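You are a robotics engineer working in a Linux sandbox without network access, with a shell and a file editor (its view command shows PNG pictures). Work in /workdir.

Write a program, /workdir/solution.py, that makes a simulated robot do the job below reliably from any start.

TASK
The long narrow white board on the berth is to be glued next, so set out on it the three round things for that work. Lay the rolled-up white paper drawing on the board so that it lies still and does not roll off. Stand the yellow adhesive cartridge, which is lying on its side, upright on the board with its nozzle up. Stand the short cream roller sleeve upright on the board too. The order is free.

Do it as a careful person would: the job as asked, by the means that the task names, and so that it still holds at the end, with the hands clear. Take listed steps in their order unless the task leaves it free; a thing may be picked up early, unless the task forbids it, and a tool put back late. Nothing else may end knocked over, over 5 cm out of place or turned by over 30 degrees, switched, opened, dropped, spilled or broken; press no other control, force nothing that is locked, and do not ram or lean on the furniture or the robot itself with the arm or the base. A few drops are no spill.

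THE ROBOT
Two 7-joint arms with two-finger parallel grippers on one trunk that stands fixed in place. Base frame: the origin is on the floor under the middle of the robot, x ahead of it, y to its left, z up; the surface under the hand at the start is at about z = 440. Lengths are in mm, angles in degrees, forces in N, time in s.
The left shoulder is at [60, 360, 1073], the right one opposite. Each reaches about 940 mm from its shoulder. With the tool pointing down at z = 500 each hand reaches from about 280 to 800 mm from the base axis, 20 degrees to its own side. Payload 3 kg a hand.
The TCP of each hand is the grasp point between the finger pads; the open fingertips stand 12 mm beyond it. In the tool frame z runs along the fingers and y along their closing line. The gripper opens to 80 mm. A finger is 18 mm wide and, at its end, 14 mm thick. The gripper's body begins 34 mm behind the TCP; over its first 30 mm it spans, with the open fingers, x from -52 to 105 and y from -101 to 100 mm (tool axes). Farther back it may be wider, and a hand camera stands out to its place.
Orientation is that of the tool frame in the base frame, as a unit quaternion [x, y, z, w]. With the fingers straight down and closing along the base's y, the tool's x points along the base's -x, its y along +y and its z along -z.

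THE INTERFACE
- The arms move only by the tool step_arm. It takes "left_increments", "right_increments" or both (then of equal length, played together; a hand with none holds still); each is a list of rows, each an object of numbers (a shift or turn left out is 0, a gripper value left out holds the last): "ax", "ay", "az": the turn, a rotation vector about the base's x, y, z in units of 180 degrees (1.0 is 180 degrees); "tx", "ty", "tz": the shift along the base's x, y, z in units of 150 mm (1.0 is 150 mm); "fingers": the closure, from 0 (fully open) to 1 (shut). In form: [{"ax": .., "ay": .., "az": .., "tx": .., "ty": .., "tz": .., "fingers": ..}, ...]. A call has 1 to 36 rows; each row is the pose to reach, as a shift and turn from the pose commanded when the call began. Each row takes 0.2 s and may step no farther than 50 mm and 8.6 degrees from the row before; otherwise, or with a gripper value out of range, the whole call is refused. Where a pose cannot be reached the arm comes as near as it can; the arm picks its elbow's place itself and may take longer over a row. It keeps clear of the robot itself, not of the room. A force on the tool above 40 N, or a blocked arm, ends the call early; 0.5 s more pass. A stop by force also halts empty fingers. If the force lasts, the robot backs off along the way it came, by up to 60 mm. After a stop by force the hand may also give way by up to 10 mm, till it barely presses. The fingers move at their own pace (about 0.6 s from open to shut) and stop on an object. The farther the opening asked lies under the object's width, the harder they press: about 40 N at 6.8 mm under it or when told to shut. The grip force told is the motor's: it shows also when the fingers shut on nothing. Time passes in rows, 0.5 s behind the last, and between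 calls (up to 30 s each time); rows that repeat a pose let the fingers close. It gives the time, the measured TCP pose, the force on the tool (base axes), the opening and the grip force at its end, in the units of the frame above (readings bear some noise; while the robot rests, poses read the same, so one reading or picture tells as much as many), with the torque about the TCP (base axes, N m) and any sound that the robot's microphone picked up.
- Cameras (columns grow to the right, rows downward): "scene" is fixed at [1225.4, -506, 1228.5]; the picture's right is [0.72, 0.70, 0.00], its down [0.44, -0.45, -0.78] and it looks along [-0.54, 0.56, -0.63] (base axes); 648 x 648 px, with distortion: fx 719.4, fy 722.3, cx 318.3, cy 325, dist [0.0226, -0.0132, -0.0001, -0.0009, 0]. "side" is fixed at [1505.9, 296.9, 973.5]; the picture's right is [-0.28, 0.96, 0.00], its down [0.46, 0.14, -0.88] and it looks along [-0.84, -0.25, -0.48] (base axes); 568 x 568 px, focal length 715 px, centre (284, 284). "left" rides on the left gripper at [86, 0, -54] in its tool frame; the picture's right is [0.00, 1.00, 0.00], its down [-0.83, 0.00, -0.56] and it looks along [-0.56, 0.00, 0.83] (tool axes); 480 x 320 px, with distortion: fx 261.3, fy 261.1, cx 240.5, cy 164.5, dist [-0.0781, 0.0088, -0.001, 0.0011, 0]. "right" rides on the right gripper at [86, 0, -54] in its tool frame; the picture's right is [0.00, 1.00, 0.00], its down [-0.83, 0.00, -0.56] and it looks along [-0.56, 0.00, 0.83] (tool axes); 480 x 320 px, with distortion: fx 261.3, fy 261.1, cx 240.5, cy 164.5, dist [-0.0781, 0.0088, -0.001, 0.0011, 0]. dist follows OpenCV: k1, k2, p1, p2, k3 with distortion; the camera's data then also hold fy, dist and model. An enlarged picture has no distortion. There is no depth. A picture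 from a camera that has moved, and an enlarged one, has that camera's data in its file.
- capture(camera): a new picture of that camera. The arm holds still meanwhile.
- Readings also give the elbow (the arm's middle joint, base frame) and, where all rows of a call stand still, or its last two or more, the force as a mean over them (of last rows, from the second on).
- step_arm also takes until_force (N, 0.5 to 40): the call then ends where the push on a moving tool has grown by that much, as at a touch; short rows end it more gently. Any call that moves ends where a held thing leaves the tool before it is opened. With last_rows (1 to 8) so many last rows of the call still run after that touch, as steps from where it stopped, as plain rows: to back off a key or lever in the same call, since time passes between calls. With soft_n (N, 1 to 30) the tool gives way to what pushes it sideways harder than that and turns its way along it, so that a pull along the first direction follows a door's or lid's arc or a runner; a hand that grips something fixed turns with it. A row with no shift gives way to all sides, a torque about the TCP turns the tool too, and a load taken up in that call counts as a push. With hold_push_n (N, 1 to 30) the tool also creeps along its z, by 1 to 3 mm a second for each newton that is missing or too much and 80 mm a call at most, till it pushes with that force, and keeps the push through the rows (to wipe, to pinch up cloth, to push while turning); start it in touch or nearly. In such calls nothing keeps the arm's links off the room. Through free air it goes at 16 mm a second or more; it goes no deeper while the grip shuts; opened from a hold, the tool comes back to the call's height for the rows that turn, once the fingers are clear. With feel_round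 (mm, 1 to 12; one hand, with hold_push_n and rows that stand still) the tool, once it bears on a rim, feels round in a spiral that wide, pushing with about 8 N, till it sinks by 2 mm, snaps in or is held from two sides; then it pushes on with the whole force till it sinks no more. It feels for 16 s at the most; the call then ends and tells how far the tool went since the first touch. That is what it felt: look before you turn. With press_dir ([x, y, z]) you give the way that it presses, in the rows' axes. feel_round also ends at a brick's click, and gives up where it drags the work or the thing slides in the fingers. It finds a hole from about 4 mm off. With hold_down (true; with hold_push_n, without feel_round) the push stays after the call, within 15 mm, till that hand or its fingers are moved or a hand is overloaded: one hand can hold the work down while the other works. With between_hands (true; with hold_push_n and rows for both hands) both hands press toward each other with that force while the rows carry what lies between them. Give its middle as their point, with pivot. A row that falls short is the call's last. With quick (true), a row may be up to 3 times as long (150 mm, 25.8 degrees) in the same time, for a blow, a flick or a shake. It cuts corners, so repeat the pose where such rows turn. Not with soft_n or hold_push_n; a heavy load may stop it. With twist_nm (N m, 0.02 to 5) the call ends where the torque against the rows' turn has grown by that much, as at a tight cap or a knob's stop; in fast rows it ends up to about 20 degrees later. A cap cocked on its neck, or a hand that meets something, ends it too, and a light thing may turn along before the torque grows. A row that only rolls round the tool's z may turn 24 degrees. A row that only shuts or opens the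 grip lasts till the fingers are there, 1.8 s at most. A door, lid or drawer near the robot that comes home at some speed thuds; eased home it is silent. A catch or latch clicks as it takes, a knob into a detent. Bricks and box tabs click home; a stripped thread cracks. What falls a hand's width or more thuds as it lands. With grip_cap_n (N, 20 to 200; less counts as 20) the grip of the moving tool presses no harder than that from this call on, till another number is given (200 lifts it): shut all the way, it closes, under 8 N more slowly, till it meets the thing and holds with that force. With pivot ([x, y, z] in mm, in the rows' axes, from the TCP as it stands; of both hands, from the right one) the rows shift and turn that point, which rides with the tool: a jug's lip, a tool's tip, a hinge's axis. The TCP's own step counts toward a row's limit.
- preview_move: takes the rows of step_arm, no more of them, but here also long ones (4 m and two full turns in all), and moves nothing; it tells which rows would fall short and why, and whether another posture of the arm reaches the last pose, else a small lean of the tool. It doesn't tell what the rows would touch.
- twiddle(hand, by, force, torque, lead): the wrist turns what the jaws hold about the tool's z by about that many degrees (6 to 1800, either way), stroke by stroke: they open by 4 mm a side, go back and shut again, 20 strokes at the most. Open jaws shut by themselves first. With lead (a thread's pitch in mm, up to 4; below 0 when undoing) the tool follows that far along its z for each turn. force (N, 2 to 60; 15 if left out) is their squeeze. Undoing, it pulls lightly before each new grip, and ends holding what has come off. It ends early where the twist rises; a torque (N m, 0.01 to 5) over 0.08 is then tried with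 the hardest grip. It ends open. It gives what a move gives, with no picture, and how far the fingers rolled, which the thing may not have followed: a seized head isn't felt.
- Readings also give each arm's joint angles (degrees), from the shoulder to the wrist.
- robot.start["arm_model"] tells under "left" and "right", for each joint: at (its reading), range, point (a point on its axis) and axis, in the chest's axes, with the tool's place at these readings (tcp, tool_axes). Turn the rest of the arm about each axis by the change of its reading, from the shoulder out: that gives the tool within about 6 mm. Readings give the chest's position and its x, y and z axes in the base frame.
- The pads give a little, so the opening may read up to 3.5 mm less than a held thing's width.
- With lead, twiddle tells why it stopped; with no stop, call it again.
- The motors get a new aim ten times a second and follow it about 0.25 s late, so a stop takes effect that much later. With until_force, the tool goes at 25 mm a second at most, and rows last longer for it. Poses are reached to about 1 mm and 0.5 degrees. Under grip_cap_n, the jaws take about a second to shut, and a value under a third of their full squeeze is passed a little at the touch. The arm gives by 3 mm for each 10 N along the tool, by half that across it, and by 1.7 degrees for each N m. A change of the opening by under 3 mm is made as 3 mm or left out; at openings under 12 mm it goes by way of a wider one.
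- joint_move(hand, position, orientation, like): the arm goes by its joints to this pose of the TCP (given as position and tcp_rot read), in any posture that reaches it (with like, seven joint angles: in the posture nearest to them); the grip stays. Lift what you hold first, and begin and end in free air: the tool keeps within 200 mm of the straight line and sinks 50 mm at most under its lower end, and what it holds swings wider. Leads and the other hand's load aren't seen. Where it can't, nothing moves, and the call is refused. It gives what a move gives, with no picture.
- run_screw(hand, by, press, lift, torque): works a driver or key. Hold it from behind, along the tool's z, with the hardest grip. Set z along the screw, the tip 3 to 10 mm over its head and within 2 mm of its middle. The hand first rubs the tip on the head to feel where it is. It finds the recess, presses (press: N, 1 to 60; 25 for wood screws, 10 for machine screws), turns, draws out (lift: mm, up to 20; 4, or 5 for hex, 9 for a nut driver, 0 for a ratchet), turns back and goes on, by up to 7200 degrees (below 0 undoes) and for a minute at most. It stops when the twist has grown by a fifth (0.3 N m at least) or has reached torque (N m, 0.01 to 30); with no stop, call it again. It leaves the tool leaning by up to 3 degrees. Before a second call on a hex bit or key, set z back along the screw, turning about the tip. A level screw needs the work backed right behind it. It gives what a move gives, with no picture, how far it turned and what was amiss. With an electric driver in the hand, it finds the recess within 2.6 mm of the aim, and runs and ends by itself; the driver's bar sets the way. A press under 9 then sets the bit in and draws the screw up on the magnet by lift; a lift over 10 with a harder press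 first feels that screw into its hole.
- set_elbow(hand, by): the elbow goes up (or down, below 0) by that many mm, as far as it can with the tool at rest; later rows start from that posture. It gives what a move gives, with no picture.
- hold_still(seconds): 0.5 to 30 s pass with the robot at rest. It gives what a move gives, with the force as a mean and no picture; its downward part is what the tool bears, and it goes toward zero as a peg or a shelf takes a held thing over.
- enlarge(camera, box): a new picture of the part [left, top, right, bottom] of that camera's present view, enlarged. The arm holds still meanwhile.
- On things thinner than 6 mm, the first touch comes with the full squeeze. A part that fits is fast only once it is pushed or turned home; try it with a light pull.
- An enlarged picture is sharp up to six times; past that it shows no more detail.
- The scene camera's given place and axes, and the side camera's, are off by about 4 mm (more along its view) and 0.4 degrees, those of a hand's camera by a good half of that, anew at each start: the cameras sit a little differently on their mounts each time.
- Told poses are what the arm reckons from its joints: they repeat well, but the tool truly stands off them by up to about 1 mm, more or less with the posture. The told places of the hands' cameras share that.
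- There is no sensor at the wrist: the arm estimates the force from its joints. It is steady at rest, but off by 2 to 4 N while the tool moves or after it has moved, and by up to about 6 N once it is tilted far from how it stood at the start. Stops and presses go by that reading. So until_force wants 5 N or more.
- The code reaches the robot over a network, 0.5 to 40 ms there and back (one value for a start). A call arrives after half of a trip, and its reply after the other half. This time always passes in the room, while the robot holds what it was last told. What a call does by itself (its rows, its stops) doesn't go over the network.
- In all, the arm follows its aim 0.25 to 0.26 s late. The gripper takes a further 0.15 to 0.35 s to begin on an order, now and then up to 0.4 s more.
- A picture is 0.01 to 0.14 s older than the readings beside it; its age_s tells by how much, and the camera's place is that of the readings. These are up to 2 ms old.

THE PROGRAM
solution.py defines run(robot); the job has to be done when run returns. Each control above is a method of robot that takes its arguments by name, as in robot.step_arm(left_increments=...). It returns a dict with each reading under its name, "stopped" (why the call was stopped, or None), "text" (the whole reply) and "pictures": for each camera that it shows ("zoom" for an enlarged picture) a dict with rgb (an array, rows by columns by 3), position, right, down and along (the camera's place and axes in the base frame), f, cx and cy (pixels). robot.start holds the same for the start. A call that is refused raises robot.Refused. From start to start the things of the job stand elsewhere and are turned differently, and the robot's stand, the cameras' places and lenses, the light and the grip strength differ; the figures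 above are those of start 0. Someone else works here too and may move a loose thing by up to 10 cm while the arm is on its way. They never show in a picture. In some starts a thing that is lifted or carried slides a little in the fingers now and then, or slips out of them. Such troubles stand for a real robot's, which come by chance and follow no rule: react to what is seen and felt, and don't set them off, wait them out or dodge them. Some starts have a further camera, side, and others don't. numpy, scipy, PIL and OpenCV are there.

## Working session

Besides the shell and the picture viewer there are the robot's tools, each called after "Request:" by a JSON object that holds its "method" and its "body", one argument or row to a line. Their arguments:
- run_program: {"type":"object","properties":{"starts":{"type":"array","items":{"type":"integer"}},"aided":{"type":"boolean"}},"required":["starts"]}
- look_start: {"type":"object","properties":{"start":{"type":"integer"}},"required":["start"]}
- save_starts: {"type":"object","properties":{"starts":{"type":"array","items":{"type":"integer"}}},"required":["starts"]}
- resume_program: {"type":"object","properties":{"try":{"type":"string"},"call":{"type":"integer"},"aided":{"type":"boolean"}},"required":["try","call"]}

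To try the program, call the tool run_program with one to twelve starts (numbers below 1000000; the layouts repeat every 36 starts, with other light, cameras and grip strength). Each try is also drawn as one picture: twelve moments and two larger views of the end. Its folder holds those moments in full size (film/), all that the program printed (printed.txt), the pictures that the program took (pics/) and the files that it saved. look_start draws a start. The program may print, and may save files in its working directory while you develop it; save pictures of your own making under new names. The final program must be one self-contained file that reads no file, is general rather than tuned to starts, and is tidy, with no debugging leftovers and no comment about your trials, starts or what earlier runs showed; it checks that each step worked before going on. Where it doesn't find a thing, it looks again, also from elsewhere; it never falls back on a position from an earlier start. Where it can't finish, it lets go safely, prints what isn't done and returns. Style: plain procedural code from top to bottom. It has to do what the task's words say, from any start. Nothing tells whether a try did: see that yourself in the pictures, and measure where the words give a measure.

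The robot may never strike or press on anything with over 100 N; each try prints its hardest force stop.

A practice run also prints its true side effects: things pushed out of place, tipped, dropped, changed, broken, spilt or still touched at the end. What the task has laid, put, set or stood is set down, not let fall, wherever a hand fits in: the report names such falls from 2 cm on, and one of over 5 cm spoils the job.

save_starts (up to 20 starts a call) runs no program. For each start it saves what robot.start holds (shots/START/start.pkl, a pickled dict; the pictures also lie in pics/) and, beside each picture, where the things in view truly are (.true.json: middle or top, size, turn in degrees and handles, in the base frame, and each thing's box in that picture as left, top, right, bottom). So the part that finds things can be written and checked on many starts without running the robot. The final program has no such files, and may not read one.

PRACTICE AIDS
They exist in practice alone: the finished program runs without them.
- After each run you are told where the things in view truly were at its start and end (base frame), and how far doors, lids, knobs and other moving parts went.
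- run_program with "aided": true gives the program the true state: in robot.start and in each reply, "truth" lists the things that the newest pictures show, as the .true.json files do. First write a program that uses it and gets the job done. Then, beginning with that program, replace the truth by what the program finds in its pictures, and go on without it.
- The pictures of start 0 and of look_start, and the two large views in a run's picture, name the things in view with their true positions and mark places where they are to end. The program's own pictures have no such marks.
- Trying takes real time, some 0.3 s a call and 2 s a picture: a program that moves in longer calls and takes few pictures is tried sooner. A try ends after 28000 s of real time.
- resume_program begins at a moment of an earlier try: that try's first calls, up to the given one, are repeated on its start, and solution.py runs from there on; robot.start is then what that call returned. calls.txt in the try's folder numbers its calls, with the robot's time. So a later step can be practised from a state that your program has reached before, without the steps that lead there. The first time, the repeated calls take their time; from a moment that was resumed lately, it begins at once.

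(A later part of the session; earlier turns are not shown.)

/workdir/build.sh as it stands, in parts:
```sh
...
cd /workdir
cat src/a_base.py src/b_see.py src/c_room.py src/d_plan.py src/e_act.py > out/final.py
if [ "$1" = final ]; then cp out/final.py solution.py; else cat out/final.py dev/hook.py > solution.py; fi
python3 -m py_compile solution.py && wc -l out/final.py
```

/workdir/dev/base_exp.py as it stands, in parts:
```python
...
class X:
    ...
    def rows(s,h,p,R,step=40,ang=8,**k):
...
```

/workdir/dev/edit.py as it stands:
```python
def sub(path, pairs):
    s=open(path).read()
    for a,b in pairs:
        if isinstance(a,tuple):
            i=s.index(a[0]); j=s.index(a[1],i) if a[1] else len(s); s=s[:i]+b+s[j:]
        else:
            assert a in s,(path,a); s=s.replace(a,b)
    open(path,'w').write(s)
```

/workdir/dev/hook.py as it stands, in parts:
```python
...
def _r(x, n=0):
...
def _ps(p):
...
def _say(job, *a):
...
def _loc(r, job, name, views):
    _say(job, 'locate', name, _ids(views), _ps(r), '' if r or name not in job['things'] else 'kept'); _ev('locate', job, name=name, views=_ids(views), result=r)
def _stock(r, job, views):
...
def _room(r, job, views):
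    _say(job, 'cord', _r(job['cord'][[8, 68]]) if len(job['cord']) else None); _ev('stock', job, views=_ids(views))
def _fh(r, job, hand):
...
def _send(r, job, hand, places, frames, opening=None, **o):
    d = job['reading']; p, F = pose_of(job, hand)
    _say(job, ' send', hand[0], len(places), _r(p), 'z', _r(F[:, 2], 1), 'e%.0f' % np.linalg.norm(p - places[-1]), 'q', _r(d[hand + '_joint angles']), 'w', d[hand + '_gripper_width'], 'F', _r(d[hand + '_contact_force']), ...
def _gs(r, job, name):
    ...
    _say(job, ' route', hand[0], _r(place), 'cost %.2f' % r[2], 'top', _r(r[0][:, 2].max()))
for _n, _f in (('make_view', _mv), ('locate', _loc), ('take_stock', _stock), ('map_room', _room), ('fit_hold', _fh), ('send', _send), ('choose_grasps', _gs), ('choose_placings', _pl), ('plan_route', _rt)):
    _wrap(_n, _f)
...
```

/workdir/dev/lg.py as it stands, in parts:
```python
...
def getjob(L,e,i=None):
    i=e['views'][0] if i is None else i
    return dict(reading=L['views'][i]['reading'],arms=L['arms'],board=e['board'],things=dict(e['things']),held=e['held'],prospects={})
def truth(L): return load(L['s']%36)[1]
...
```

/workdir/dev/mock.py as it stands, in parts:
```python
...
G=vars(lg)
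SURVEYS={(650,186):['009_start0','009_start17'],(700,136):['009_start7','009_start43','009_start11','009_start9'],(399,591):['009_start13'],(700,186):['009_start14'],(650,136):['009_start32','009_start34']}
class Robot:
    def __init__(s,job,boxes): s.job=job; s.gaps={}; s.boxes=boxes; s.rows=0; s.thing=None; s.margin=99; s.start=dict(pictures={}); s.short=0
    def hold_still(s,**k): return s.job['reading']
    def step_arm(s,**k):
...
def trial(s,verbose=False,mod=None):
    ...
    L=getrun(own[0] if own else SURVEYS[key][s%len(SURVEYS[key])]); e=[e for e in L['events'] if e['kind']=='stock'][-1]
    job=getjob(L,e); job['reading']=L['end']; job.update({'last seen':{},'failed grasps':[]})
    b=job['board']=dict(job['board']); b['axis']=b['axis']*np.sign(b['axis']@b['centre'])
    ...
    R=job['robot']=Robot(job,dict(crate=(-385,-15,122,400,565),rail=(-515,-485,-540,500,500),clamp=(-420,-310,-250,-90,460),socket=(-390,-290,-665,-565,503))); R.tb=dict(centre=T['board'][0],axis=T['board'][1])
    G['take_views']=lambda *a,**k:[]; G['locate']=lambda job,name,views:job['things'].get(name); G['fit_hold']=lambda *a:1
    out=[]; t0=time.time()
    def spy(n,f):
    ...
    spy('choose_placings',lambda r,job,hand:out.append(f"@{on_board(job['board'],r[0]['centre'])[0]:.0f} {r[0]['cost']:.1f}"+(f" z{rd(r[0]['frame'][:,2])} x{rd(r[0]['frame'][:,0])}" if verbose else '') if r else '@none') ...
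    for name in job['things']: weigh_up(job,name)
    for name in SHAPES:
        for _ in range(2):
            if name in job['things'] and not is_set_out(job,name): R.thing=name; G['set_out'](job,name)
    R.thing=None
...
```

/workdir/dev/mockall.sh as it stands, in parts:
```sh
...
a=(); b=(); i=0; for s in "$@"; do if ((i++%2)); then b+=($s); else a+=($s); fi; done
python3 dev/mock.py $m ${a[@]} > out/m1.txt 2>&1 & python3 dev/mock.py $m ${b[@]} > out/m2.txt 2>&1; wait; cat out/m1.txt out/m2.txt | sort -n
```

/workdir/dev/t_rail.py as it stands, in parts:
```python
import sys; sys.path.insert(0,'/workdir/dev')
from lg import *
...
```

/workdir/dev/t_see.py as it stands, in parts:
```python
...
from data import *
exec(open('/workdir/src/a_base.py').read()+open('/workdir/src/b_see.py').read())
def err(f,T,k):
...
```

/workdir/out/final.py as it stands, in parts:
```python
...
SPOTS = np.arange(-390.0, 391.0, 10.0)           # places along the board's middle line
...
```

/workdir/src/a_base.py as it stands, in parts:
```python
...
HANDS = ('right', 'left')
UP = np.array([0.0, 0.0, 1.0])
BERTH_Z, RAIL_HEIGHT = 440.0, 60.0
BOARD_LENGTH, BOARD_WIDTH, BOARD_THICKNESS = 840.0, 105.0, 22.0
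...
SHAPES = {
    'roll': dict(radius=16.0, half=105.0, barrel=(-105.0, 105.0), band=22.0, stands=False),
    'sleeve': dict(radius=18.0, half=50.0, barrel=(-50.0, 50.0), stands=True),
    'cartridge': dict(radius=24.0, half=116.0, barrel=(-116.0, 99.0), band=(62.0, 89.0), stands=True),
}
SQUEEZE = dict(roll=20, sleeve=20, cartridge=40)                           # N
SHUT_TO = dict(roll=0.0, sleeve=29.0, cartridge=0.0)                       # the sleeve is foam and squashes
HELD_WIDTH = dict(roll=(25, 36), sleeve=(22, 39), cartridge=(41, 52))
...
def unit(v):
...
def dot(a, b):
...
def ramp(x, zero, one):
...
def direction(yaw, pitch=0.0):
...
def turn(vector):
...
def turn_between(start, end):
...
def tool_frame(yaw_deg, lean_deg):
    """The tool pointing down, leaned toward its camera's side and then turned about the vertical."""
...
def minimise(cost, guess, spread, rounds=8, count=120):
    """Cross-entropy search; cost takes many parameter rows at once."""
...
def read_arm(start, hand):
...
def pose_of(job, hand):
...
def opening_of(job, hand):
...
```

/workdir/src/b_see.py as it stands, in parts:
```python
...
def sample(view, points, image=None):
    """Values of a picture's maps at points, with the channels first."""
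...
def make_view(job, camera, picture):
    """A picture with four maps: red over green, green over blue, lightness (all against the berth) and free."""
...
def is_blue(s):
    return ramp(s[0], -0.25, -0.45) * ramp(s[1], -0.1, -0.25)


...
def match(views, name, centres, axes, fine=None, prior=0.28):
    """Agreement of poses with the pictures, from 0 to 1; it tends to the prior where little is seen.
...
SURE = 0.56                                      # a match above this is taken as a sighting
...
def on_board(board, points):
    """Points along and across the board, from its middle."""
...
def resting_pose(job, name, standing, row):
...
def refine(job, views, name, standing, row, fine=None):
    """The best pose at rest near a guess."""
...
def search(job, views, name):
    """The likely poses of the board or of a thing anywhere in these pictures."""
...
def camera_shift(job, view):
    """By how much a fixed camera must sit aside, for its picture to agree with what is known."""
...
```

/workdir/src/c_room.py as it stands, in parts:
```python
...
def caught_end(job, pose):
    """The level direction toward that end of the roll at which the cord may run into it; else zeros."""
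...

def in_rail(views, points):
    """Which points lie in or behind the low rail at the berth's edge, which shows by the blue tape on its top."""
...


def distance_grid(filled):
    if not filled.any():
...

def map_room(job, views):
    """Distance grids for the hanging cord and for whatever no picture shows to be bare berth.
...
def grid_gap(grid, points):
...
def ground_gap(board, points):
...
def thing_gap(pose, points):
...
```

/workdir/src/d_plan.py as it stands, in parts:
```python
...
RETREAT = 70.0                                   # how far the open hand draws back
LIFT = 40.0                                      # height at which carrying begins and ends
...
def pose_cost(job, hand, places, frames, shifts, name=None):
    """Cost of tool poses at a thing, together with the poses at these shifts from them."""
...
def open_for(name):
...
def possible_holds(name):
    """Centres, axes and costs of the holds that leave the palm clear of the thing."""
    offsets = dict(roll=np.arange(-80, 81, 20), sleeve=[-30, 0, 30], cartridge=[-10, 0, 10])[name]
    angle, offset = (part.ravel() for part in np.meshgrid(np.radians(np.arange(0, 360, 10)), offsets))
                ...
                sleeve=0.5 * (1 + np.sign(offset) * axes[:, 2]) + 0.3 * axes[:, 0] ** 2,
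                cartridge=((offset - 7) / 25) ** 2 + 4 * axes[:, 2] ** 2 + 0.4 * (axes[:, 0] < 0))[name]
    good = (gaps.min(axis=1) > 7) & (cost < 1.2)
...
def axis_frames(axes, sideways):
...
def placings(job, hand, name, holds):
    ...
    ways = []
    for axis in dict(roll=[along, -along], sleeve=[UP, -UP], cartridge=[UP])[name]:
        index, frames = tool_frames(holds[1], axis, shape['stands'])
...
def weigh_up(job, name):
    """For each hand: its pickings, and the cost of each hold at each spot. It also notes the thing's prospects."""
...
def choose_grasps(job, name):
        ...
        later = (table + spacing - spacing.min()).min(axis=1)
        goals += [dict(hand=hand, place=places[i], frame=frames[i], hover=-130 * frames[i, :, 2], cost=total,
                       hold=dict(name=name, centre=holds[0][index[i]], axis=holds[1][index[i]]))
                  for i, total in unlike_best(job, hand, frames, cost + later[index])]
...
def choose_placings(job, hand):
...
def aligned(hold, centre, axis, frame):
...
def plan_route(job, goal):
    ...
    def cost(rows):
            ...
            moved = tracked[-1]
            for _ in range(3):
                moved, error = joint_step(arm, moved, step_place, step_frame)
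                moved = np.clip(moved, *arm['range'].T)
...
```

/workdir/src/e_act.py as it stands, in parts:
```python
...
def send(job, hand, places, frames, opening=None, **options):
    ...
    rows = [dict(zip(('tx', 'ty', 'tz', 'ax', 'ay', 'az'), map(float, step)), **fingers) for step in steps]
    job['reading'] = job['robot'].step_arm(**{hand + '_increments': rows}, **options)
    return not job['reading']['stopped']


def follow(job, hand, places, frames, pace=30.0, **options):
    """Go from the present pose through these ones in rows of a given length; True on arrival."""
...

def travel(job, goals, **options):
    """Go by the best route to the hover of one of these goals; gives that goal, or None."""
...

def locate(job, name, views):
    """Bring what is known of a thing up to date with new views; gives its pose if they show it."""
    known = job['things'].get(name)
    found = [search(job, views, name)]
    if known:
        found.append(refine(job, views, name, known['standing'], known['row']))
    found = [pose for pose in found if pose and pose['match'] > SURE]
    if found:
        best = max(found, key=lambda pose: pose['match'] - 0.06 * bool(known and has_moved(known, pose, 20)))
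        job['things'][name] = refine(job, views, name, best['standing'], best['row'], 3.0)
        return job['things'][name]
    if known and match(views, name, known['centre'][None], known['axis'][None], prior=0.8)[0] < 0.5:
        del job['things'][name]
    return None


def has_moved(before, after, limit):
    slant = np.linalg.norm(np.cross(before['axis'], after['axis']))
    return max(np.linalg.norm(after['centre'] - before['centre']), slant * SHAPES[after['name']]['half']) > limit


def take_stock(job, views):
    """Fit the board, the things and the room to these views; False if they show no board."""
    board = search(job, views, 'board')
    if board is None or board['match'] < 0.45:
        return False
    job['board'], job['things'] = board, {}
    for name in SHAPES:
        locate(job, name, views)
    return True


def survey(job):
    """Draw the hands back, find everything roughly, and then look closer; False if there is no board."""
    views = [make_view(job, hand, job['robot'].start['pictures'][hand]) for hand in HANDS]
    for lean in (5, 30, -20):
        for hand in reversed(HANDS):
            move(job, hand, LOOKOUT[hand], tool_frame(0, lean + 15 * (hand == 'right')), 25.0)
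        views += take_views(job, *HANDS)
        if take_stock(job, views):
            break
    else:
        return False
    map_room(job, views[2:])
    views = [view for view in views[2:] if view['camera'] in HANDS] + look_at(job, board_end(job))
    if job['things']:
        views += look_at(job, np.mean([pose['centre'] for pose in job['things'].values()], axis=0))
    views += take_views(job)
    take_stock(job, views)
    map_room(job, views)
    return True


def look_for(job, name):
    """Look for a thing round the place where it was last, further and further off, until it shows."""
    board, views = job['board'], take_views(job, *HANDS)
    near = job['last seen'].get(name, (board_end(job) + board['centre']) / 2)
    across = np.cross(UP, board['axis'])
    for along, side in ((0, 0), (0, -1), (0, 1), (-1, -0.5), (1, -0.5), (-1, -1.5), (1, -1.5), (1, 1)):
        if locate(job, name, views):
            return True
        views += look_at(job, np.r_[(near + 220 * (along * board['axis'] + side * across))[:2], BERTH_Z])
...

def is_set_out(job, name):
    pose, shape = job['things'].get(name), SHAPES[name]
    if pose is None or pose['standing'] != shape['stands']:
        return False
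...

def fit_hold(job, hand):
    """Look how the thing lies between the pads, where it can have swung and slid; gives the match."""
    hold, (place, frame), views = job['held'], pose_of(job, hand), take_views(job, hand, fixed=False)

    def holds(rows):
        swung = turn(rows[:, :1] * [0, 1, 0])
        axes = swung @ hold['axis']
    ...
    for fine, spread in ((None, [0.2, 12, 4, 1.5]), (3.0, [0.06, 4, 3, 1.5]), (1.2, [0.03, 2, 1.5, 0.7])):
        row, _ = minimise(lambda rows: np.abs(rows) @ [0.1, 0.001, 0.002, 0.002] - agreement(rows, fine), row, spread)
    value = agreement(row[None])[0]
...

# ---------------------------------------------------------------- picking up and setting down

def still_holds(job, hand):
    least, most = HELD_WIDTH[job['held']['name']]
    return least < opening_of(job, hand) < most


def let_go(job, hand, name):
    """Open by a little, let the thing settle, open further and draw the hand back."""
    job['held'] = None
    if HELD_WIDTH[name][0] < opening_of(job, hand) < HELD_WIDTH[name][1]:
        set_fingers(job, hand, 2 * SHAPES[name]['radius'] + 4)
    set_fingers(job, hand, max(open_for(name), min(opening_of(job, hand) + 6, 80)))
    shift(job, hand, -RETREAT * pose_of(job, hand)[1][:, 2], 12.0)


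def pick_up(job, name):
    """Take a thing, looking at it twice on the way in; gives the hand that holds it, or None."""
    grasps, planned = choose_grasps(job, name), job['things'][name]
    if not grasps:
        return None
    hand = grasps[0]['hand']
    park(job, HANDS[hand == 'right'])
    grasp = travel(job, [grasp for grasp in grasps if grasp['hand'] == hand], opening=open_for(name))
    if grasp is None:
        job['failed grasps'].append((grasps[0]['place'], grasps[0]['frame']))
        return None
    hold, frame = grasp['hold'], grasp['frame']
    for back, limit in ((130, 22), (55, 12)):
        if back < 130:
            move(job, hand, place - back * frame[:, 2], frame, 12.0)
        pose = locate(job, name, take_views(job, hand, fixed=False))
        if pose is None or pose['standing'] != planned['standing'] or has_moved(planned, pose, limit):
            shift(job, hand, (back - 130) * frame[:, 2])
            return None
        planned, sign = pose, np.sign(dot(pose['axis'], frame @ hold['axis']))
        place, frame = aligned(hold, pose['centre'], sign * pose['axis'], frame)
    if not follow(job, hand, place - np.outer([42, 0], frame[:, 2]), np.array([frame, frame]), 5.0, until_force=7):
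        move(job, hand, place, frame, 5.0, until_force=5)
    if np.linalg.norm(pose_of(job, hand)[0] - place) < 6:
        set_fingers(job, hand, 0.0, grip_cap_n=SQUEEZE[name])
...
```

View /workdir/out/a.png

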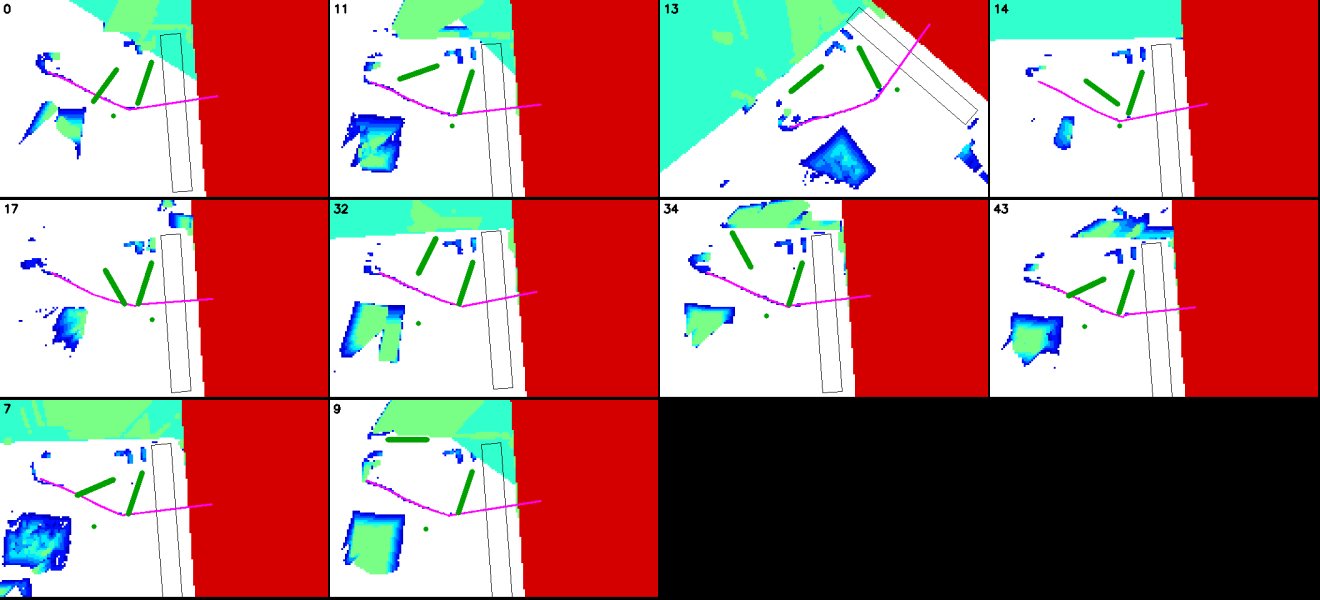

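```bash
cd /workdir && cat > /tmp/e2.py <<'EOF'
import sys; sys.path.insert(0,'/workdir/dev')
from edit import sub
sub('src/c_room.py',[
(("def in_rail(","def distance_grid(filled):"),'''def in_rail(board, views, points):
    """Which points lie in or behind the low rail beyond the board's near end; it shows by the blue tape on its top."""
    def line(rows):
        normals = direction(board['row'][2] + rows[:, 1]) * np.sign(dot(direction(board['row'][2]), board['axis']))
        return board['centre'] * [1, 1, 0] + (BERTH_Z + RAIL_HEIGHT) * UP - rows[:, :1] * normals, normals

    def cost(rows):
        middles, normals = (part[:, None] for part in line(rows))
        top = middles + np.linspace(-500, 500, 51)[:, None] * np.cross(UP, normals)
        tape, inside = (np.stack([sample(view, top + by * normals) for view in views], axis=1) for by in (-6, 6))
        seen = tape[3] * inside[3] * np.array([1.0 if view['camera'] in HANDS else 0.2 for view in views])[:, None, None]
        return -(seen * (is_blue(tape) - 0.7 * is_blue(inside))).sum(axis=(0, 2)) / (seen.sum(axis=(0, 2)) + 20)

    row, value = minimise(cost, [BOARD_LENGTH / 2 + 50, 0], [40, 0.1], count=200)
    middles, normals = line(row[None])
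    in_rail.dbg = (value, row, middles[0], normals[0])
    return (dot(points - middles[0], normals[0]) < 0) & (points[..., 2] < BERTH_Z + RAIL_HEIGHT) & (value < -0.1)


'''),
("in_rail(views, points)","in_rail(job['board'], views, points)"),
])
sub('src/b_see.py',[("ramp(s[1], -0.1, -0.25)\n","ramp(s[1], -0.1, -0.25) * ramp(s[2], -1.9, -1.4)\n")])
sub('dev/t_rail.py',[(("        n,m,nr=","    else:"),"        val,row,m,nr=in_rail.dbg; print(L['s'],'%.2f'%val,'dir %.1f'%np.degrees(np.arctan2(nr[1],nr[0])),'board-mid %.0f'%((T['board'][0]-m)@nr))\n")])
EOF
python3 /tmp/e2.py; python3 dev/t_rail.py
```

```text
0 -0.00 dir -175.5 board-mid 467
11 -0.00 dir -175.9 board-mid 470
13 -0.36 dir 45.3 board-mid 444
14 -0.00 dir -175.9 board-mid 472
17 -0.00 dir -176.2 board-mid 469
32 -0.00 dir -175.7 board-mid 452
34 -0.00 dir -175.9 board-mid 470
43 -0.00 dir -175.9 board-mid 467
7 -0.00 dir -176.0 board-mid 471
9 -0.00 dir -176.0 board-mid 467
```

```bash
cd /workdir && cat > /tmp/e2.py <<'EOF'
import sys; sys.path.insert(0,'/workdir/dev')
from edit import sub
sub('src/c_room.py',[("direction(board['row'][2] + rows[:, 1]) * np.sign(dot(direction(board['row'][2]), board['axis']))","turn(rows[:, 1:] * UP) @ board['axis']")])
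sub('dev/lg.py',[("    return dict(reading=L['views'][i]['reading'],arms=L['arms'],board=e['board'],","    b=e['board']; b=b and dict(b,axis=b['axis']*np.sign(b['axis']@b['centre']))\n    return dict(reading=L['views'][i]['reading'],arms=L['arms'],board=b,")])
EOF
python3 /tmp/e2.py; python3 dev/t_rail.py
```

```text
0 -0.35 dir 0.1 board-mid 459
11 -0.52 dir 1.0 board-mid 455
13 -0.36 dir 45.3 board-mid 444
14 -0.64 dir 0.4 board-mid 455
17 -0.37 dir -1.7 board-mid 455
32 -0.49 dir -0.5 board-mid 462
34 -0.54 dir -0.4 board-mid 462
43 -0.37 dir -1.1 board-mid 457
7 -0.57 dir 0.2 board-mid 452
9 -0.60 dir 0.0 board-mid 455
```

```bash
cd /workdir && cat > /tmp/e3.py <<'EOF'
import sys; sys.path.insert(0,'/workdir/dev')
from edit import sub
sub('src/c_room.py',[("    in_rail.dbg = (value, row, middles[0], normals[0])\n","")])
sub('src/d_plan.py',[
("cartridge=[-10, 0, 10])","cartridge=[-10, -3, 5])"),
("cartridge=((offset - 7) / 25) ** 2","cartridge=((offset + 3) / 20) ** 2"),
("sleeve=[UP, -UP], cartridge=[UP])[name]:","sleeve=[UP], cartridge=[UP])[name]:"),
("    for axis in dict(roll=[along, -along], sleeve=[UP], cartridge=[UP])[name]:","    for axis in [UP] if shape['stands'] else [along, -along]:"),
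("hover=-130 * frames[i, :, 2], cost=total,\n                       hold=","hover=-130 * frames[i, :, 2], cost=total,\n                       hemmed_in=cost[i] > 3.5, hold="),
])
sub('src/e_act.py',[
("""    job['reading'] = job['robot'].step_arm(**{hand + '_increments': rows}, **options)
    return""","""    try:
        job['reading'] = job['robot'].step_arm(**{hand + '_increments': rows}, **options)
    except job['robot'].Refused:
        return False
    return"""),
("def travel(job, goals",'''def wait(job, seconds):
    job['reading'] = job['robot'].hold_still(seconds=seconds)


def travel(job, goals'''),
(("def locate(job, name, views):","def has_moved("),'''def locate(job, name, views):
    """Bring what is known of a thing up to date with new views; gives its pose if they show it.

    It is likeliest where it was. If it should show there but doesn't, it is marked as lost.
    """
    known, found = job['things'].get(name), search(job, views, name)
    if known:
        found.append(refine(job, views, name, known['standing'], known['row']))

    def merit(pose):
        if not known:
            return pose['match']
        stayed = not known['lost'] and not has_moved(known, pose, 20)
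        return pose['match'] + 0.1 * stayed - 0.1 * ramp(np.linalg.norm(pose['centre'] - known['centre']), 150, 300)

    best = max(found, key=merit, default=None)
    if best is None or merit(best) < SURE:
        if known and match(views, name, known['centre'][None], known['axis'][None], prior=0.8)[0] < 0.5:
            job['things'][name] = dict(known, lost=True)
        return None
    row = best['row']
    if name == 'sleeve' and known and not best['standing']:      # its ends look alike; the top fell outward
        if dot(best['axis'], best['centre'] - known['centre'] if known['standing'] else known['axis']) < 0:
            row = row * [1, 1, 1, -1] + [0, 0, np.pi, 0]
    job['things'][name] = refine(job, views, name, best['standing'], row, 3.0)
    return job['things'][name]


def locate_board(job, views):
    """Find the board, or find it anew if it fits these views clearly better elsewhere; True if so."""
    known, least = job.get('board'), 0.45
    if known:
        least = max(least, match(views, 'board', known['centre'][None], known['axis'][None])[0] + 0.08)
    found = [pose for pose in search(job, views, 'board') if pose['match'] > least]
    if found:
        job['board'] = max(found, key=lambda pose: pose['match'])
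    return bool(found)


def is_known(job, name):
    return name in job['things'] and not job['things'][name]['lost']


'''),
(("def take_stock(job, views):","def is_set_out("),'''def take_stock(job, views):
    """Fit the board and the things afresh to these views; False if they show no board."""
    earlier = job.pop('board', None)
    if not locate_board(job, views):
        job['board'] = earlier
        return False
    job['things'] = {}
    for name in SHAPES:
        locate(job, name, views)
    return True


def survey(job):
    """Draw the hands back, find everything roughly, and then look closer; False if there is no board."""
    views = [make_view(job, hand, job['robot'].start['pictures'][hand]) for hand in HANDS]
    for lean in (5, 30, -20):
        for hand in reversed(HANDS):
            move(job, hand, LOOKOUT[hand], tool_frame(0, lean + 15 * (hand == 'right')), 25.0)
        views += take_views(job, *HANDS)
        if take_stock(job, views):
            break
    else:
        return False
    map_room(job, views[2:])
    views = [view for view in views[2:] if view['camera'] in HANDS] + look_at(job, board_end(job))
    if job['things']:
        views += look_at(job, np.mean([pose['centre'] for pose in job['things'].values()], axis=0))
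    fixed = take_views(job)
    take_stock(job, views + fixed)
    for view in fixed:
        job['camera shifts'][view['camera']] = camera_shift(job, view)
        view['position'] += job['camera shifts'][view['camera']]
    take_stock(job, views + fixed)
    map_room(job, views + fixed)
    return True


def look_for(job, name):
    """Look for a thing round the place where it was last, further and further off, until it shows."""
    board, views = job['board'], take_views(job, *HANDS)
    near = job['things'][name]['centre'] if name in job['things'] else (board_end(job) + board['centre']) / 2
    across = np.cross(UP, board['axis'])
    for along, side in ((0, 0), (0, -1), (0, 1), (-1, -0.5), (1, -0.5), (-1, -1.5), (1, -1.5), (1, 1)):
        if locate(job, name, views):
            return True
        views += look_at(job, np.r_[(near + 220 * (along * board['axis'] + side * across))[:2], BERTH_Z])
    return locate(job, name, views) is not None


'''),
("    if pose is None or pose['standing'] != shape['stands']:","    if not is_known(job, name) or pose['standing'] != shape['stands']:"),
(("def fit_hold(job, hand):","    def holds(rows):"),'''def fit_hold(job, hand):
    """Look how the thing lies between the pads, where it can have swung and slid; gives the match."""
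    hold, (place, frame), views = job['held'], pose_of(job, hand), take_views(job, hand, fixed=False)
    views[0]['f'] *= min(1.0, (opening_of(job, hand) + 2) / (2 * SHAPES[hold['name']]['radius']))     # foam is flattened

'''),
("np.abs(rows) @ [0.1, 0.001, 0.002, 0.002]","np.abs(rows) @ [0.2, 0.002, 0.006, 0.004]"),
(("# ---------------------------------------------------------------- picking up",None),
'''# ---------------------------------------------------------------- picking up and setting down

def still_holds(job, hand):
    least, most = HELD_WIDTH[job['held']['name']]
    if job['reading'][hand + '_grip_force'] < 3:
        wait(job, 0.8)
    return least < opening_of(job, hand) < most and job['reading'][hand + '_grip_force'] >= 3


def held_pose(job, hand):
    place, frame = pose_of(job, hand)
    return place + frame @ job['held']['centre'], frame @ job['held']['axis']


def let_go(job, hand, lost):
    """Note where the thing is left, open by a little so that it settles, open further and draw the hand back."""
    name, (centre, axis) = job['held']['name'], held_pose(job, hand)
    row = np.r_[centre[:2], np.arctan2(axis[1], axis[0]), 0.0]
    job['things'][name] = dict(resting_pose(job, name, SHAPES[name]['stands'] and axis[2] > 0.9, row), lost=lost)
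    job['held'] = None
    if not lost:
        set_fingers(job, hand, 2 * SHAPES[name]['radius'] + 4)
    set_fingers(job, hand, max(open_for(name), min(opening_of(job, hand) + 6, 80)))
    shift(job, hand, -RETREAT * pose_of(job, hand)[1][:, 2], 12.0)


def close_in(job, goals):
    """Bring the open hand up to a thing, looking at it twice on the way; gives the goal as corrected, or None."""
    hand, name = goals[0]['hand'], goals[0]['hold']['name']
    park(job, HANDS[hand == 'right'])
    goal = travel(job, [goal for goal in goals if goal['hand'] == hand], opening=open_for(name))
    if goal is None:
        job['failed grasps'].append((goals[0]['place'], goals[0]['frame']))
        return None
    hold, place, frame = goal['hold'], goal['place'], goal['frame']
    for back, limit in ((130, 22), (60, 12)):
        expected = job['things'][name]
        if back < 130:
            move(job, hand, place - back * frame[:, 2], frame, 12.0)
        pose = locate(job, name, take_views(job, hand, fixed=False)) or job['things'][name]
        if pose['lost'] or pose['standing'] != expected['standing'] or has_moved(expected, pose, limit):
            job['failed grasps'] += [(place, frame)] * pose['lost']
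            shift(job, hand, (back - 130) * frame[:, 2])
            return None
        hold = dict(hold, axis=hold['axis'] * np.sign(dot(pose['axis'], frame @ hold['axis'])))
        place, frame = aligned(hold, pose['centre'], pose['axis'], frame)
    return dict(goal, hold=hold, place=place, frame=frame)


def pick_up(job, grasps):
    """Take a thing by one of these grasps; gives the hand that holds it, or None."""
    grasp = close_in(job, grasps)
    if grasp is None:
        return None
    hand, place, frame, name = grasp['hand'], grasp['place'], grasp['frame'], grasp['hold']['name']
    if not follow(job, hand, place - np.outer([50, 0], frame[:, 2]), np.array([frame, frame]), 5.0, until_force=7):
        move(job, hand, place, frame, 5.0, until_force=5)
    if np.linalg.norm(pose_of(job, hand)[0] - place) < 6:
        set_fingers(job, hand, SHUT_TO[name], grip_cap_n=SQUEEZE[name])
        job['held'] = grasp['hold']
        if still_holds(job, hand):
            del job['things'][name]
            return hand
        job['held'] = None
        set_fingers(job, hand, max(open_for(name), min(opening_of(job, hand) + 6, 80)))
    job['failed grasps'].append((place, frame))
    move(job, hand, place - 110 * frame[:, 2], frame, 12.0)
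    return None


def nudge(job, name):
    """Roll a lying thing out of a tight place: stroke over its top till the fingertips drop behind it, then push."""
    pose, radius = job['things'][name], SHAPES[name]['radius']
    across = unit(np.cross(UP, pose['axis']))
    beside = pose['centre'] + np.outer([-1, 1], across)[:, None] * np.array([[30], [60], [90]])
    room = np.minimum.reduce([grid_gap(job['clutter grid'], beside), ground_gap(job['board'], beside + 12 * UP)]
                             + [thing_gap(other, beside) for other in job['things'].values() if other is not pose])
    way = across * np.sign(room[1].sum() - room[0].sum() + 1e-6)
    place, goals = pose['centre'] + (radius + 12) * UP, []
    for hand in HANDS:
        for frame in axis_frames(-UP, np.array([pose['axis'], -pose['axis']])):
            cost = pose_cost(job, hand, place[None], frame[None], [130 * UP, 90 * way, 0.0], name)[0]
            goals.append(dict(hand=hand, place=place, frame=frame, hover=130 * UP, cost=cost,
                              hold=dict(name=name, centre=(pose['centre'] - place) @ frame, axis=pose['axis'] @ frame)))
    goals = sorted((goal for goal in goals if goal['cost'] < 8), key=lambda goal: goal['cost'])
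    goal = goals and close_in(job, goals)
    if not goal:
        return
    hand, place, frame = goal['hand'], goal['place'], goal['frame']
    for _ in range(4):
        move(job, hand, place + 10 * UP, frame, 5.0, until_force=7)
        move(job, hand, place - radius * UP, frame, 2.5, until_force=5)
        behind = pose_of(job, hand)[0][2] < place[2] - 6
        shift(job, hand, (90 if behind else 20) * way, 3.0, until_force=15)
        shift(job, hand, (60 if behind else 14) * UP, 8.0)
        if behind:
            break
    shift(job, hand, 70 * UP)


def shed_cord(job, hand, toward):
    """Tip down the roll's end that lay at the cord and draw the roll up along itself, so that the cord slides off."""
    (place, frame), (centre, axis) = pose_of(job, hand), held_pose(job, hand)
    axis = axis * np.sign(dot(axis, toward))
    end, shares, ways = centre + SHAPES['roll']['half'] * axis, np.linspace(0, 1, 7)[1:, None], []
    for yaw in np.radians([0, 30, -30, 60, -60]):
        for rise in (0, 50):
            turns = turn(shares * yaw * UP) @ turn(shares * (1.1 + np.arcsin(axis[2])) * np.cross(UP, toward))
            places = end + shares * (rise * UP - 45 * toward) + turns @ (place - end)
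            places, frames = np.vstack([places, places[-1] - 60 * turns[-1] @ axis]), turns[[*range(6), 5]] @ frame
            cost = pose_cost(job, hand, places, frames, [0.0], 'roll').max()
            ways.append((cost + 0.4 * abs(yaw) + rise / 150, places, frames))
    cost, places, frames = min(ways, key=lambda way: way[0])
    if cost < 8:
        follow(job, hand, places, frames, 12.0)
        wait(job, 1.0)
    return cost


def touch_down(job, hand, place, frame):
    """Lower the held thing until it bears, at about the given pose; True if it does."""
    for _ in range(3):
        before = pose_of(job, hand)[0][2]
        if move(job, hand, place - 14 * UP, frame, 2.5, until_force=5) or not still_holds(job, hand):
            return False
        height = pose_of(job, hand)[0][2]
        if height < place[2] + 2 or before - height < 1.5:
            break
    return True


def put_down(job, hand):
    """Carry the held thing to the board and lower it there by touch; True once it rests as it should."""
    goal = None
    for _ in range(7):
        if not still_holds(job, hand):
            return False
        fit_hold(job, hand)
        if goal:
            place, frame = aligned(job['held'], goal['centre'], goal['axis'], goal['frame'])
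            change = max(np.linalg.norm(place - goal['place']), 90 * np.linalg.norm(turn_between(frame, goal['frame'])))
        if not goal or change > 18 or locate_board(job, take_views(job)):
            goals = choose_placings(job, hand)
            if not goals:
                return False
            goal = travel(job, goals)
            continue
        if move(job, hand, place + 14 * UP, frame, 8.0) and touch_down(job, hand, place, frame):
            fit_hold(job, hand)
            centre, axis = held_pose(job, hand)
            if dot(axis, goal['axis']) > np.cos(np.radians(5)) and centre[2] < goal['centre'][2] + 10:
                return True
        if still_holds(job, hand):
            follow(job, hand, place + np.array([14 * UP, goal['hover']]), np.array([frame, frame]), 8.0)
    return False


def set_out(job, name, attempt):
    """One attempt at a thing; afterwards the hand is empty and the things have been looked at."""
    grasps = choose_grasps(job, name)
    if not job['things'][name]['standing'] and (not grasps or grasps[0]['hemmed_in'] and attempt % 3):
        nudge(job, name)
        return check_things(job)
    hand = grasps and pick_up(job, grasps)
    if not hand:
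        return check_things(job)
    centre, axis = held_pose(job, hand)
    toward = caught_end(job, dict(name=name, centre=centre, axis=axis))
    shift(job, hand, LIFT * UP, 8.0)
    if toward.any() and still_holds(job, hand):
        shed_cord(job, hand, toward)
    rests = put_down(job, hand)
    if not rests and still_holds(job, hand):
        rests = not shift(job, hand, -250 * UP, 5.0, until_force=7) and still_holds(job, hand)
    let_go(job, hand, lost=not rests)
    return check_things(job)


def check_things(job):
    """Let things come to rest, then see where the board and each of them is."""
    wait(job, 1.5)
    views = take_views(job, *HANDS)
    locate_board(job, views)
    for name in SHAPES:
        locate(job, name, views)


def run(robot):
    job = {'robot': robot, 'reading': robot.start, 'arms': {hand: read_arm(robot.start, hand) for hand in HANDS},
           'held': None, 'things': {}, 'prospects': {}, 'failed grasps': [], 'camera shifts': {}}
    if not survey(job):
        print('Not done: the board was not found, so nothing is set out.')
        return
    for name in job['things']:
        weigh_up(job, name)
    attempts, checked = dict.fromkeys(SHAPES, 0), False
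    while True:
        waiting = [name for name in SHAPES if not is_set_out(job, name) and attempts[name] < 10]
        if waiting:
            name, checked = waiting[0], False
            attempts[name] += 1
            if not (is_known(job, name) or look_for(job, name)):
                attempts[name] += 4
            elif not is_set_out(job, name):
                set_out(job, name, attempts[name])
        elif checked:
            break
        else:
            for hand in HANDS:
                park(job, hand)
            check_things(job)
            checked = True
    missing = [name for name in SHAPES if not is_set_out(job, name)]
    print('Not done: ' + ', '.join(missing) + ' not set out on the board.' if missing else 'All three are set out.')
'''),
])
sub('dev/mock.py',[
("job.update({'last seen':{},'failed grasps':[]})","job.update({'failed grasps':[],'camera shifts':{}}); job['reading']=dict(job['reading'],left_grip_force=9,right_grip_force=9)"),
("G['fit_hold']=lambda *a:1","G['fit_hold']=lambda *a:1; G['locate_board']=lambda *a:False"),
("    for name in job['things']: weigh_up(job,name)\n","""    spy('shed_cord',lambda r,*a:out.append(f"shed{r:.1f}z{rd(pose_of(job,a[1])[1][:,2])}"))
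    def nd(r,job,name):
        out.append('NUDGE'); p=job['things'][name]; w=unit(np.cross(UP,p['axis'])); w*=np.sign(w@b['axis']); job['things'][name]=resting_pose(job,name,False,p['row']+np.r_[85*w[:2],0,0])
    spy('nudge',nd)
    for name in job['things']: weigh_up(job,name)
"""),
("G['set_out'](job,name)","G['set_out'](job,name,_+1)"),
("for _ in range(2):\n            if name","for _ in range(3):\n            if name"),
("class Robot:\n","class Robot:\n    Refused=KeyboardInterrupt\n"),
])
sub('dev/hook.py',[
("'' if r or name not in job['things'] else 'kept')","'' if r or name not in job['things'] else 'LOST' if job['things'][name]['lost'] else 'kept')"),
("'w', d[hand + '_gripper_width'], 'F'","'w', d[hand + '_gripper_width'], 'g', round(d[hand + '_grip_force']), 'F'"),
("_r(c[[8, 68]])","") if False else ("_r(job['cord'][[8, 68]]) if len(job['cord']) else None)","_r(job['cord'][[0, 97, 157]]) if len(job['cord']) else None, {k: _r(v) for k, v in job['camera shifts'].items()})"),
("for _n, _f in (","for _n, _f in (('shed_cord', lambda r, job, *a: _say(job, 'shed %.2f' % r)), ('nudge', lambda r, job, *a: _say(job, 'nudged')), ('locate_board', lambda r, job, *a: r and _say(job, 'BOARD', _ps(job['board']))), "),
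])
EOF
python3 /tmp/e3.py && ./build.sh && cat dev/mockall.sh && time dev/mockall.sh q 0 4 8 9 15 17 18 23 1028 1001 2 5 7 22 28 3
```

```text
1448 out/final.py
#!/bin/bash
cd /workdir; m=$1; shift
a=(); b=(); i=0; for s in "$@"; do if ((i++%2)); then b+=($s); else a+=($s); fi; done
python3 dev/mock.py $m ${a[@]} > out/m1.txt 2>&1 & python3 dev/mock.py $m ${b[@]} > out/m2.txt 2>&1; wait; cat out/m1.txt out/m2.txt | sort -n
 0 YYY | R r0.6 r0.1 shed0.1z[-0.7, 0.5, -0.5] @-100 0.3 r0.6 | S r0.1 r0.3 @-270 0.1 r0.5 | C r0.9 r0.1 @-370 0.5 r1.2 r0.3 || cord20r+ crat21r+ mg7 sh0 rows318 34s
 2 YYY | R r1.5 r0.2 shed0.0z[-0.9, -0.2, -0.5] @-130 1.4 r0.9 | S r0.9 r0.3 @-290 0.9 r0.5 | C r1.3 r0.1 @-380 1.1 r0.8 r0.3 || cord11r+ crat22r- sock-11r- mg10 sh0 rows323 31s
 3 YYY | R r1.3 r0.3 @-110 3.5 r0.8 | S r0.4 r0.3 @-380 0.3 r0.5 | C r0.9 r0.2 @-280 0.4 r0.7 r0.3 || cord21r+ rail15r- sock-5r- mg4 sh0 rows338 25s
 4 YYY | R r1.3 r0.2 shed0.0z[-0.8, 0.3, -0.5] @-290 1.2 r0.5 | S r0.9 r0.3 @-120 0.8 r0.4 | C l2.5 r0.3 r0.4 @70 6.4 r2.1 r5.2 || cord-12c- thin-1c- crat20r+ sock-11r- mg4 sh0 rows340 37s
 5 YYY | R r1.8 r0.2 shed0.1z[-0.1, 0.9, -0.5] @-200 1.4 r0.6 | S r1.2 r0.3 @-370 1.1 r0.6 | C r2.2 r0.3 @0 1.0 r11.2 r3.7 r1.5 || cord-11c- crat21r- sock14r+ mg8 sh0 rows390 35s
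 7 YYY | R r1.6 r0.1 shed0.1z[-0.3, 0.8, -0.5] @-130 1.4 r0.8 | S r1.0 r0.3 @-290 1.0 r0.5 | C r1.3 r0.2 @-380 1.1 r1.1 r0.3 || cord15r+ crat21r+ mg8 sh0 rows331 37s
 8 YYY | R r1.4 r0.2 shed0.0z[-0.8, 0.3, -0.5] @-130 1.3 r0.8 | S r1.0 r0.2 @-290 1.0 r0.4 | C r1.4 r0.1 @-380 1.1 r1.0 r0.3 || cord15r+ crat21r- sock-11r- mg9 sh0 rows327 31s
 9 YYY | R r7.0 NUDGE | R r2.8 r0.2 @-130 1.2 r0.5 | S r1.1 r0.3 @-290 1.0 r0.5 | C r1.6 r0.2 @-380 1.2 r0.7 r0.3 || cord14c+ thin23c- crat22r+ rail2r- sock7r+ mg8 sh0 rows303 33s
15 YYY | R r1.2 r0.1 shed0.0z[-0.9, 0.1, -0.5] @-130 1.1 r0.5 | S r1.0 r0.2 @-290 1.0 r0.5 | C r1.4 r0.1 @-380 1.1 r0.9 r0.3 || cord14c+ crat22r+ mg9 sh0 rows303 30s
17 YYY | R r1.1 r0.2 shed0.0z[-0.7, -0.4, -0.6] @-120 0.9 r0.6 | S l0.7 r0.4 r0.4 @-290 0.6 r0.4 | C r1.7 r0.3 r0.3 @-380 1.4 r1.5 r0.3 || cord18r+ thin21c- crat21r+ mg9 sh0 rows360 45s
18 YYY | R r1.8 r0.2 shed0.1z[-0.2, 0.9, -0.5] @-130 1.6 r1.0 | S r1.6 r0.4 @-290 1.0 r0.4 | C r1.5 r0.1 @-380 1.1 r1.0 r0.3 || cord11r+ crat22r+ mg4 sh0 rows330 25s
22 YYY | R r1.4 r0.2 shed0.1z[-0.5, 0.7, -0.5] @-190 1.5 r0.5 | S r1.3 r0.3 @-360 1.2 r0.6 | C r2.0 r0.3 @10 1.0 r11.2 r4.0 r1.7 || cord-13c+ crat19r+ mg7 sh0 rows375 37s
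23 YYY | R r1.0 r0.2 shed0.0z[-0.9, -0.1, -0.5] @-120 1.0 r0.7 | S r0.7 r0.3 @-290 0.6 r0.5 | C l2.0 r0.3 r0.4 @-380 2.5 r0.9 r0.4 || cord18r+ thin8c- crat21r+ sock19r- mg6 sh0 rows331 39s
28 YYY | R r1.4 r0.1 shed0.0z[-0.9, -0.2, -0.5] @-130 1.3 r0.8 | S r1.0 r0.2 @-290 1.0 r0.4 | C r1.4 r0.1 @-380 1.1 r1.0 r0.3 || cord15r+ crat21r- mg8 sh0 rows315 30s
1001 YYY | R r1.1 r0.1 shed0.0z[-0.9, 0.2, -0.5] @-290 1.2 r0.4 | S r0.5 r0.3 @-120 0.4 r0.4 | C r3.4 r0.1 @60 1.5 r11.5 r1.8 r0.3 || cord13c+ thin15c- crat21r- mg1 sh0 rows296 36s
1028 YYY | R r1.3 r0.1 shed0.0z[-0.9, 0.3, -0.3] @-290 1.2 r0.5 | S r0.9 r0.3 @-120 0.8 r0.3 | C l2.5 r0.3 r0.4 @70 6.4 r2.1 r5.2 || cord-12c- thin-1c- crat20r- mg4 sh0 rows325 30s
real	5m3.049s
user	9m17.592s
sys	0m2.411s
```

```bash
cd /workdir && cat > dev/t_pros.py <<'EOF'
import sys; sys.path.insert(0,'/workdir/dev')
from mock import *
class Done(Exception): pass
np.set_printoptions(precision=1,suppress=True,linewidth=220)
def mod(job):
    for name in SHAPES:
        holds,ch=weigh_up(job,name); print(name,job['prospects'][name][:52:3])
        for h,(index,places,frames,cost,table) in ch.items():
            i=np.argmin(cost); print('   ',h,'pick %.2f'%cost[i],frames[i][:,2],frames[i][:,0],'table',table.min(0)[:52:3])
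    print(SPOTS[:52:3]); c=job['cord']; al,ac=on_board(job['board'],c); print(np.c_[al,ac,c[:,2]][80:170:10].T)
    raise Done
for s in sys.argv[1:]:
    try: trial(int(s),mod=mod)
    except Done: pass
EOF
python3 dev/t_pros.py 4 5 0
```

```text
roll [inf inf inf 0.2 0.1 0.1 0.1 0.3 1.2 1.2 inf inf inf inf inf inf inf inf]
    right pick 0.03 [-0.  0. -1.] [-0.9  0.3  0. ] table [inf inf inf 0.1 0.1 0.1 0.1 0.3 1.1 1.  inf inf inf inf inf inf inf inf]
    left pick 8.93 [ 0.3 -0.3 -0.9] [-0.9  0.2 -0.3] table [inf inf inf inf inf inf inf inf inf inf inf inf inf inf inf inf inf inf]
sleeve [0.5 0.3 0.  0.  0.  0.  0.  0.  0.1 0.1 2.5 inf inf 2.6 3.4 9.5 9.8 inf]
    right pick 0.00 [ 0.  0. -1.] [1.  0.2 0. ] table [0.2 0.1 0.  0.  0.  0.  0.  0.  0.  0.  2.2 inf inf 2.6 2.8 9.  9.7 inf]
    left pick 9.30 [ 0.2 -0.  -1. ] [-1.   0.  -0.2] table [inf inf inf inf inf inf inf inf inf inf inf inf inf inf inf inf inf inf]
cartridge [inf 0.3 0.3 0.3 0.3 0.3 0.3 0.4 0.4 0.4 2.  inf inf 1.8 2.2 3.7 2.8 2.5]
    right pick 0.00 [-0.  0. -1.] [-1.   0.3  0. ] table [ inf  0.3  0.3  0.3  0.3  0.3  0.3  0.4  0.4  0.4  2.1  inf  inf  1.6  2.   3.7 17.8 17.8]
    left pick 0.00 [-0.  0. -1.] [-1.   0.3  0. ] table [inf 0.5 0.5 0.7 0.4 0.5 0.4 0.4 0.4 0.4 2.  inf inf 2.7 3.1 3.5 2.7 2.3]
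[-390. -360. -330. -300. -270. -240. -210. -180. -150. -120.  -90.  -60.  -30.    0.   30.   60.   90.  120.]
[[ -60.   -42.3  -35.5  -41.2  -46.4  -50.8  -54.6  -57.9  -60.8]
 [-255.  -208.1 -164.1 -116.2  -73.1  -36.    -4.2   23.    46.8]
 [ 443.   443.   443.7  455.9  480.5  513.6  552.   593.8  637.7]]
roll [inf inf inf 0.5 0.5 0.5 0.5 1.  1.6 1.6 inf inf inf inf inf inf inf inf]
    right pick 0.26 [ 0.  0. -1.] [-0.1  1.   0. ] table [inf inf inf 0.2 0.2 0.2 0.2 0.7 1.3 1.4 inf inf inf inf inf inf inf inf]
    left pick 9.12 [ 0.2 -0.3 -0.9] [ 0.  -0.9  0.3] table [inf inf inf inf inf inf inf inf inf inf inf inf inf inf inf inf inf inf]
sleeve [0.4 0.  0.  0.  0.  0.  0.  0.  0.1 0.3 inf inf 3.9 2.2 9.9 9.9 inf inf]
    right pick 0.00 [ 0. -0. -1.] [ 1. -0.  0.] table [0.2 0.  0.  0.  0.  0.  0.  0.  0.  0.2 inf inf 3.8 1.8 9.3 9.8 inf inf]
    left pick 8.54 [ 0.2 -0.  -1. ] [-1.   0.2 -0.2] table [inf inf inf inf inf inf inf inf inf inf inf inf inf inf inf inf inf inf]
cartridge [inf 0.3 0.3 0.3 0.3 0.3 0.3 0.4 0.4 0.7 inf inf 4.  1.4 3.9 3.3 2.8 3. ]
    right pick 0.00 [-0.  0. -1.] [-1.   0.3  0. ] table [ inf  0.3  0.3  0.3  0.3  0.3  0.3  0.4  0.4  0.7  inf  inf  3.8  1.2  3.7 17.8 17.8 17.8]
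    left pick 0.00 [-0.  0. -1.] [-1.   0.3  0. ] table [inf 0.9 0.5 0.4 0.5 0.4 0.4 0.4 0.4 0.7 inf inf 4.4 2.5 4.3 3.1 2.7 2.8]
[-390. -360. -330. -300. -270. -240. -210. -180. -150. -120.  -90.  -60.  -30.    0.   30.   60.   90.  120.]
[[ -80.1  -59.6  -56.4  -58.9  -61.2  -63.3  -65.   -66.6  -68. ]
 [-270.7 -225.1 -178.8 -130.2  -85.7  -46.4  -12.1   17.7   43.9]
 [ 443.   443.   443.6  454.5  476.8  507.6  543.9  584.   626.6]]
roll [ inf  inf  inf  0.1  0.1  0.1  0.1  0.1  0.1  0.3  1.5  1.9  3.2  4.4  6.2 10.   9.6 10.5]
    right pick 0.00 [ 0.  0. -1.] [-0.8  0.6  0. ] table [ inf  inf  inf  0.1  0.1  0.1  0.1  0.1  0.1  0.1  1.1  1.3  2.6 19.   inf  inf  inf  inf]
    left pick 0.66 [ 0.1 -0.1 -1. ] [-0.8  0.6 -0.2] table [inf inf inf 0.4 0.4 0.3 0.1 0.1 0.1 0.1 1.1 1.2 1.9 3.7 4.9 9.2 8.8 9.1]
sleeve [0.5 0.  0.  0.  0.  0.  0.  0.  0.1 0.2 2.3 inf 5.2 9.4 9.4 inf inf inf]
    right pick 0.00 [-0. -0. -1.] [-0. -1.  0.] table [0.2 0.  0.  0.  0.  0.  0.  0.  0.  0.  1.9 inf 4.6 9.3 9.3 inf inf inf]
    left pick 8.65 [ 0.6 -0.  -0.8] [-0.8  0.  -0.6] table [inf inf inf inf inf inf inf inf inf inf inf inf inf inf inf inf inf inf]
cartridge [inf 0.3 0.3 0.3 0.3 0.3 0.3 0.4 0.4 0.6 2.9 inf inf 5.4 5.7 6.1 5.  5.4]
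    right pick 0.00 [-0.  0. -1.] [-1.   0.3  0. ] table [ inf  0.3  0.3  0.3  0.3  0.3  0.3  0.4  0.4  0.6  2.8  inf  inf  5.3  9.6 16.7 18.6  inf]
    left pick 0.00 [-0.  0. -1.] [-1.   0.3  0. ] table [inf 0.6 0.6 0.5 0.6 0.8 1.2 3.6 1.1 0.8 2.8 inf inf 6.3 5.5 5.9 4.8 5.2]
[-390. -360. -330. -300. -270. -240. -210. -180. -150. -120.  -90.  -60.  -30.    0.   30.   60.   90.  120.]
[[ -71.2  -48.6  -38.2  -41.8  -45.2  -48.3  -51.   -53.4  -55.6]
 [-317.7 -273.1 -230.2 -181.4 -135.7  -94.4  -57.6  -24.9    4.1]
 [ 443.   443.   443.5  452.9  472.7  500.6  534.3  572.1  612.7]]
```

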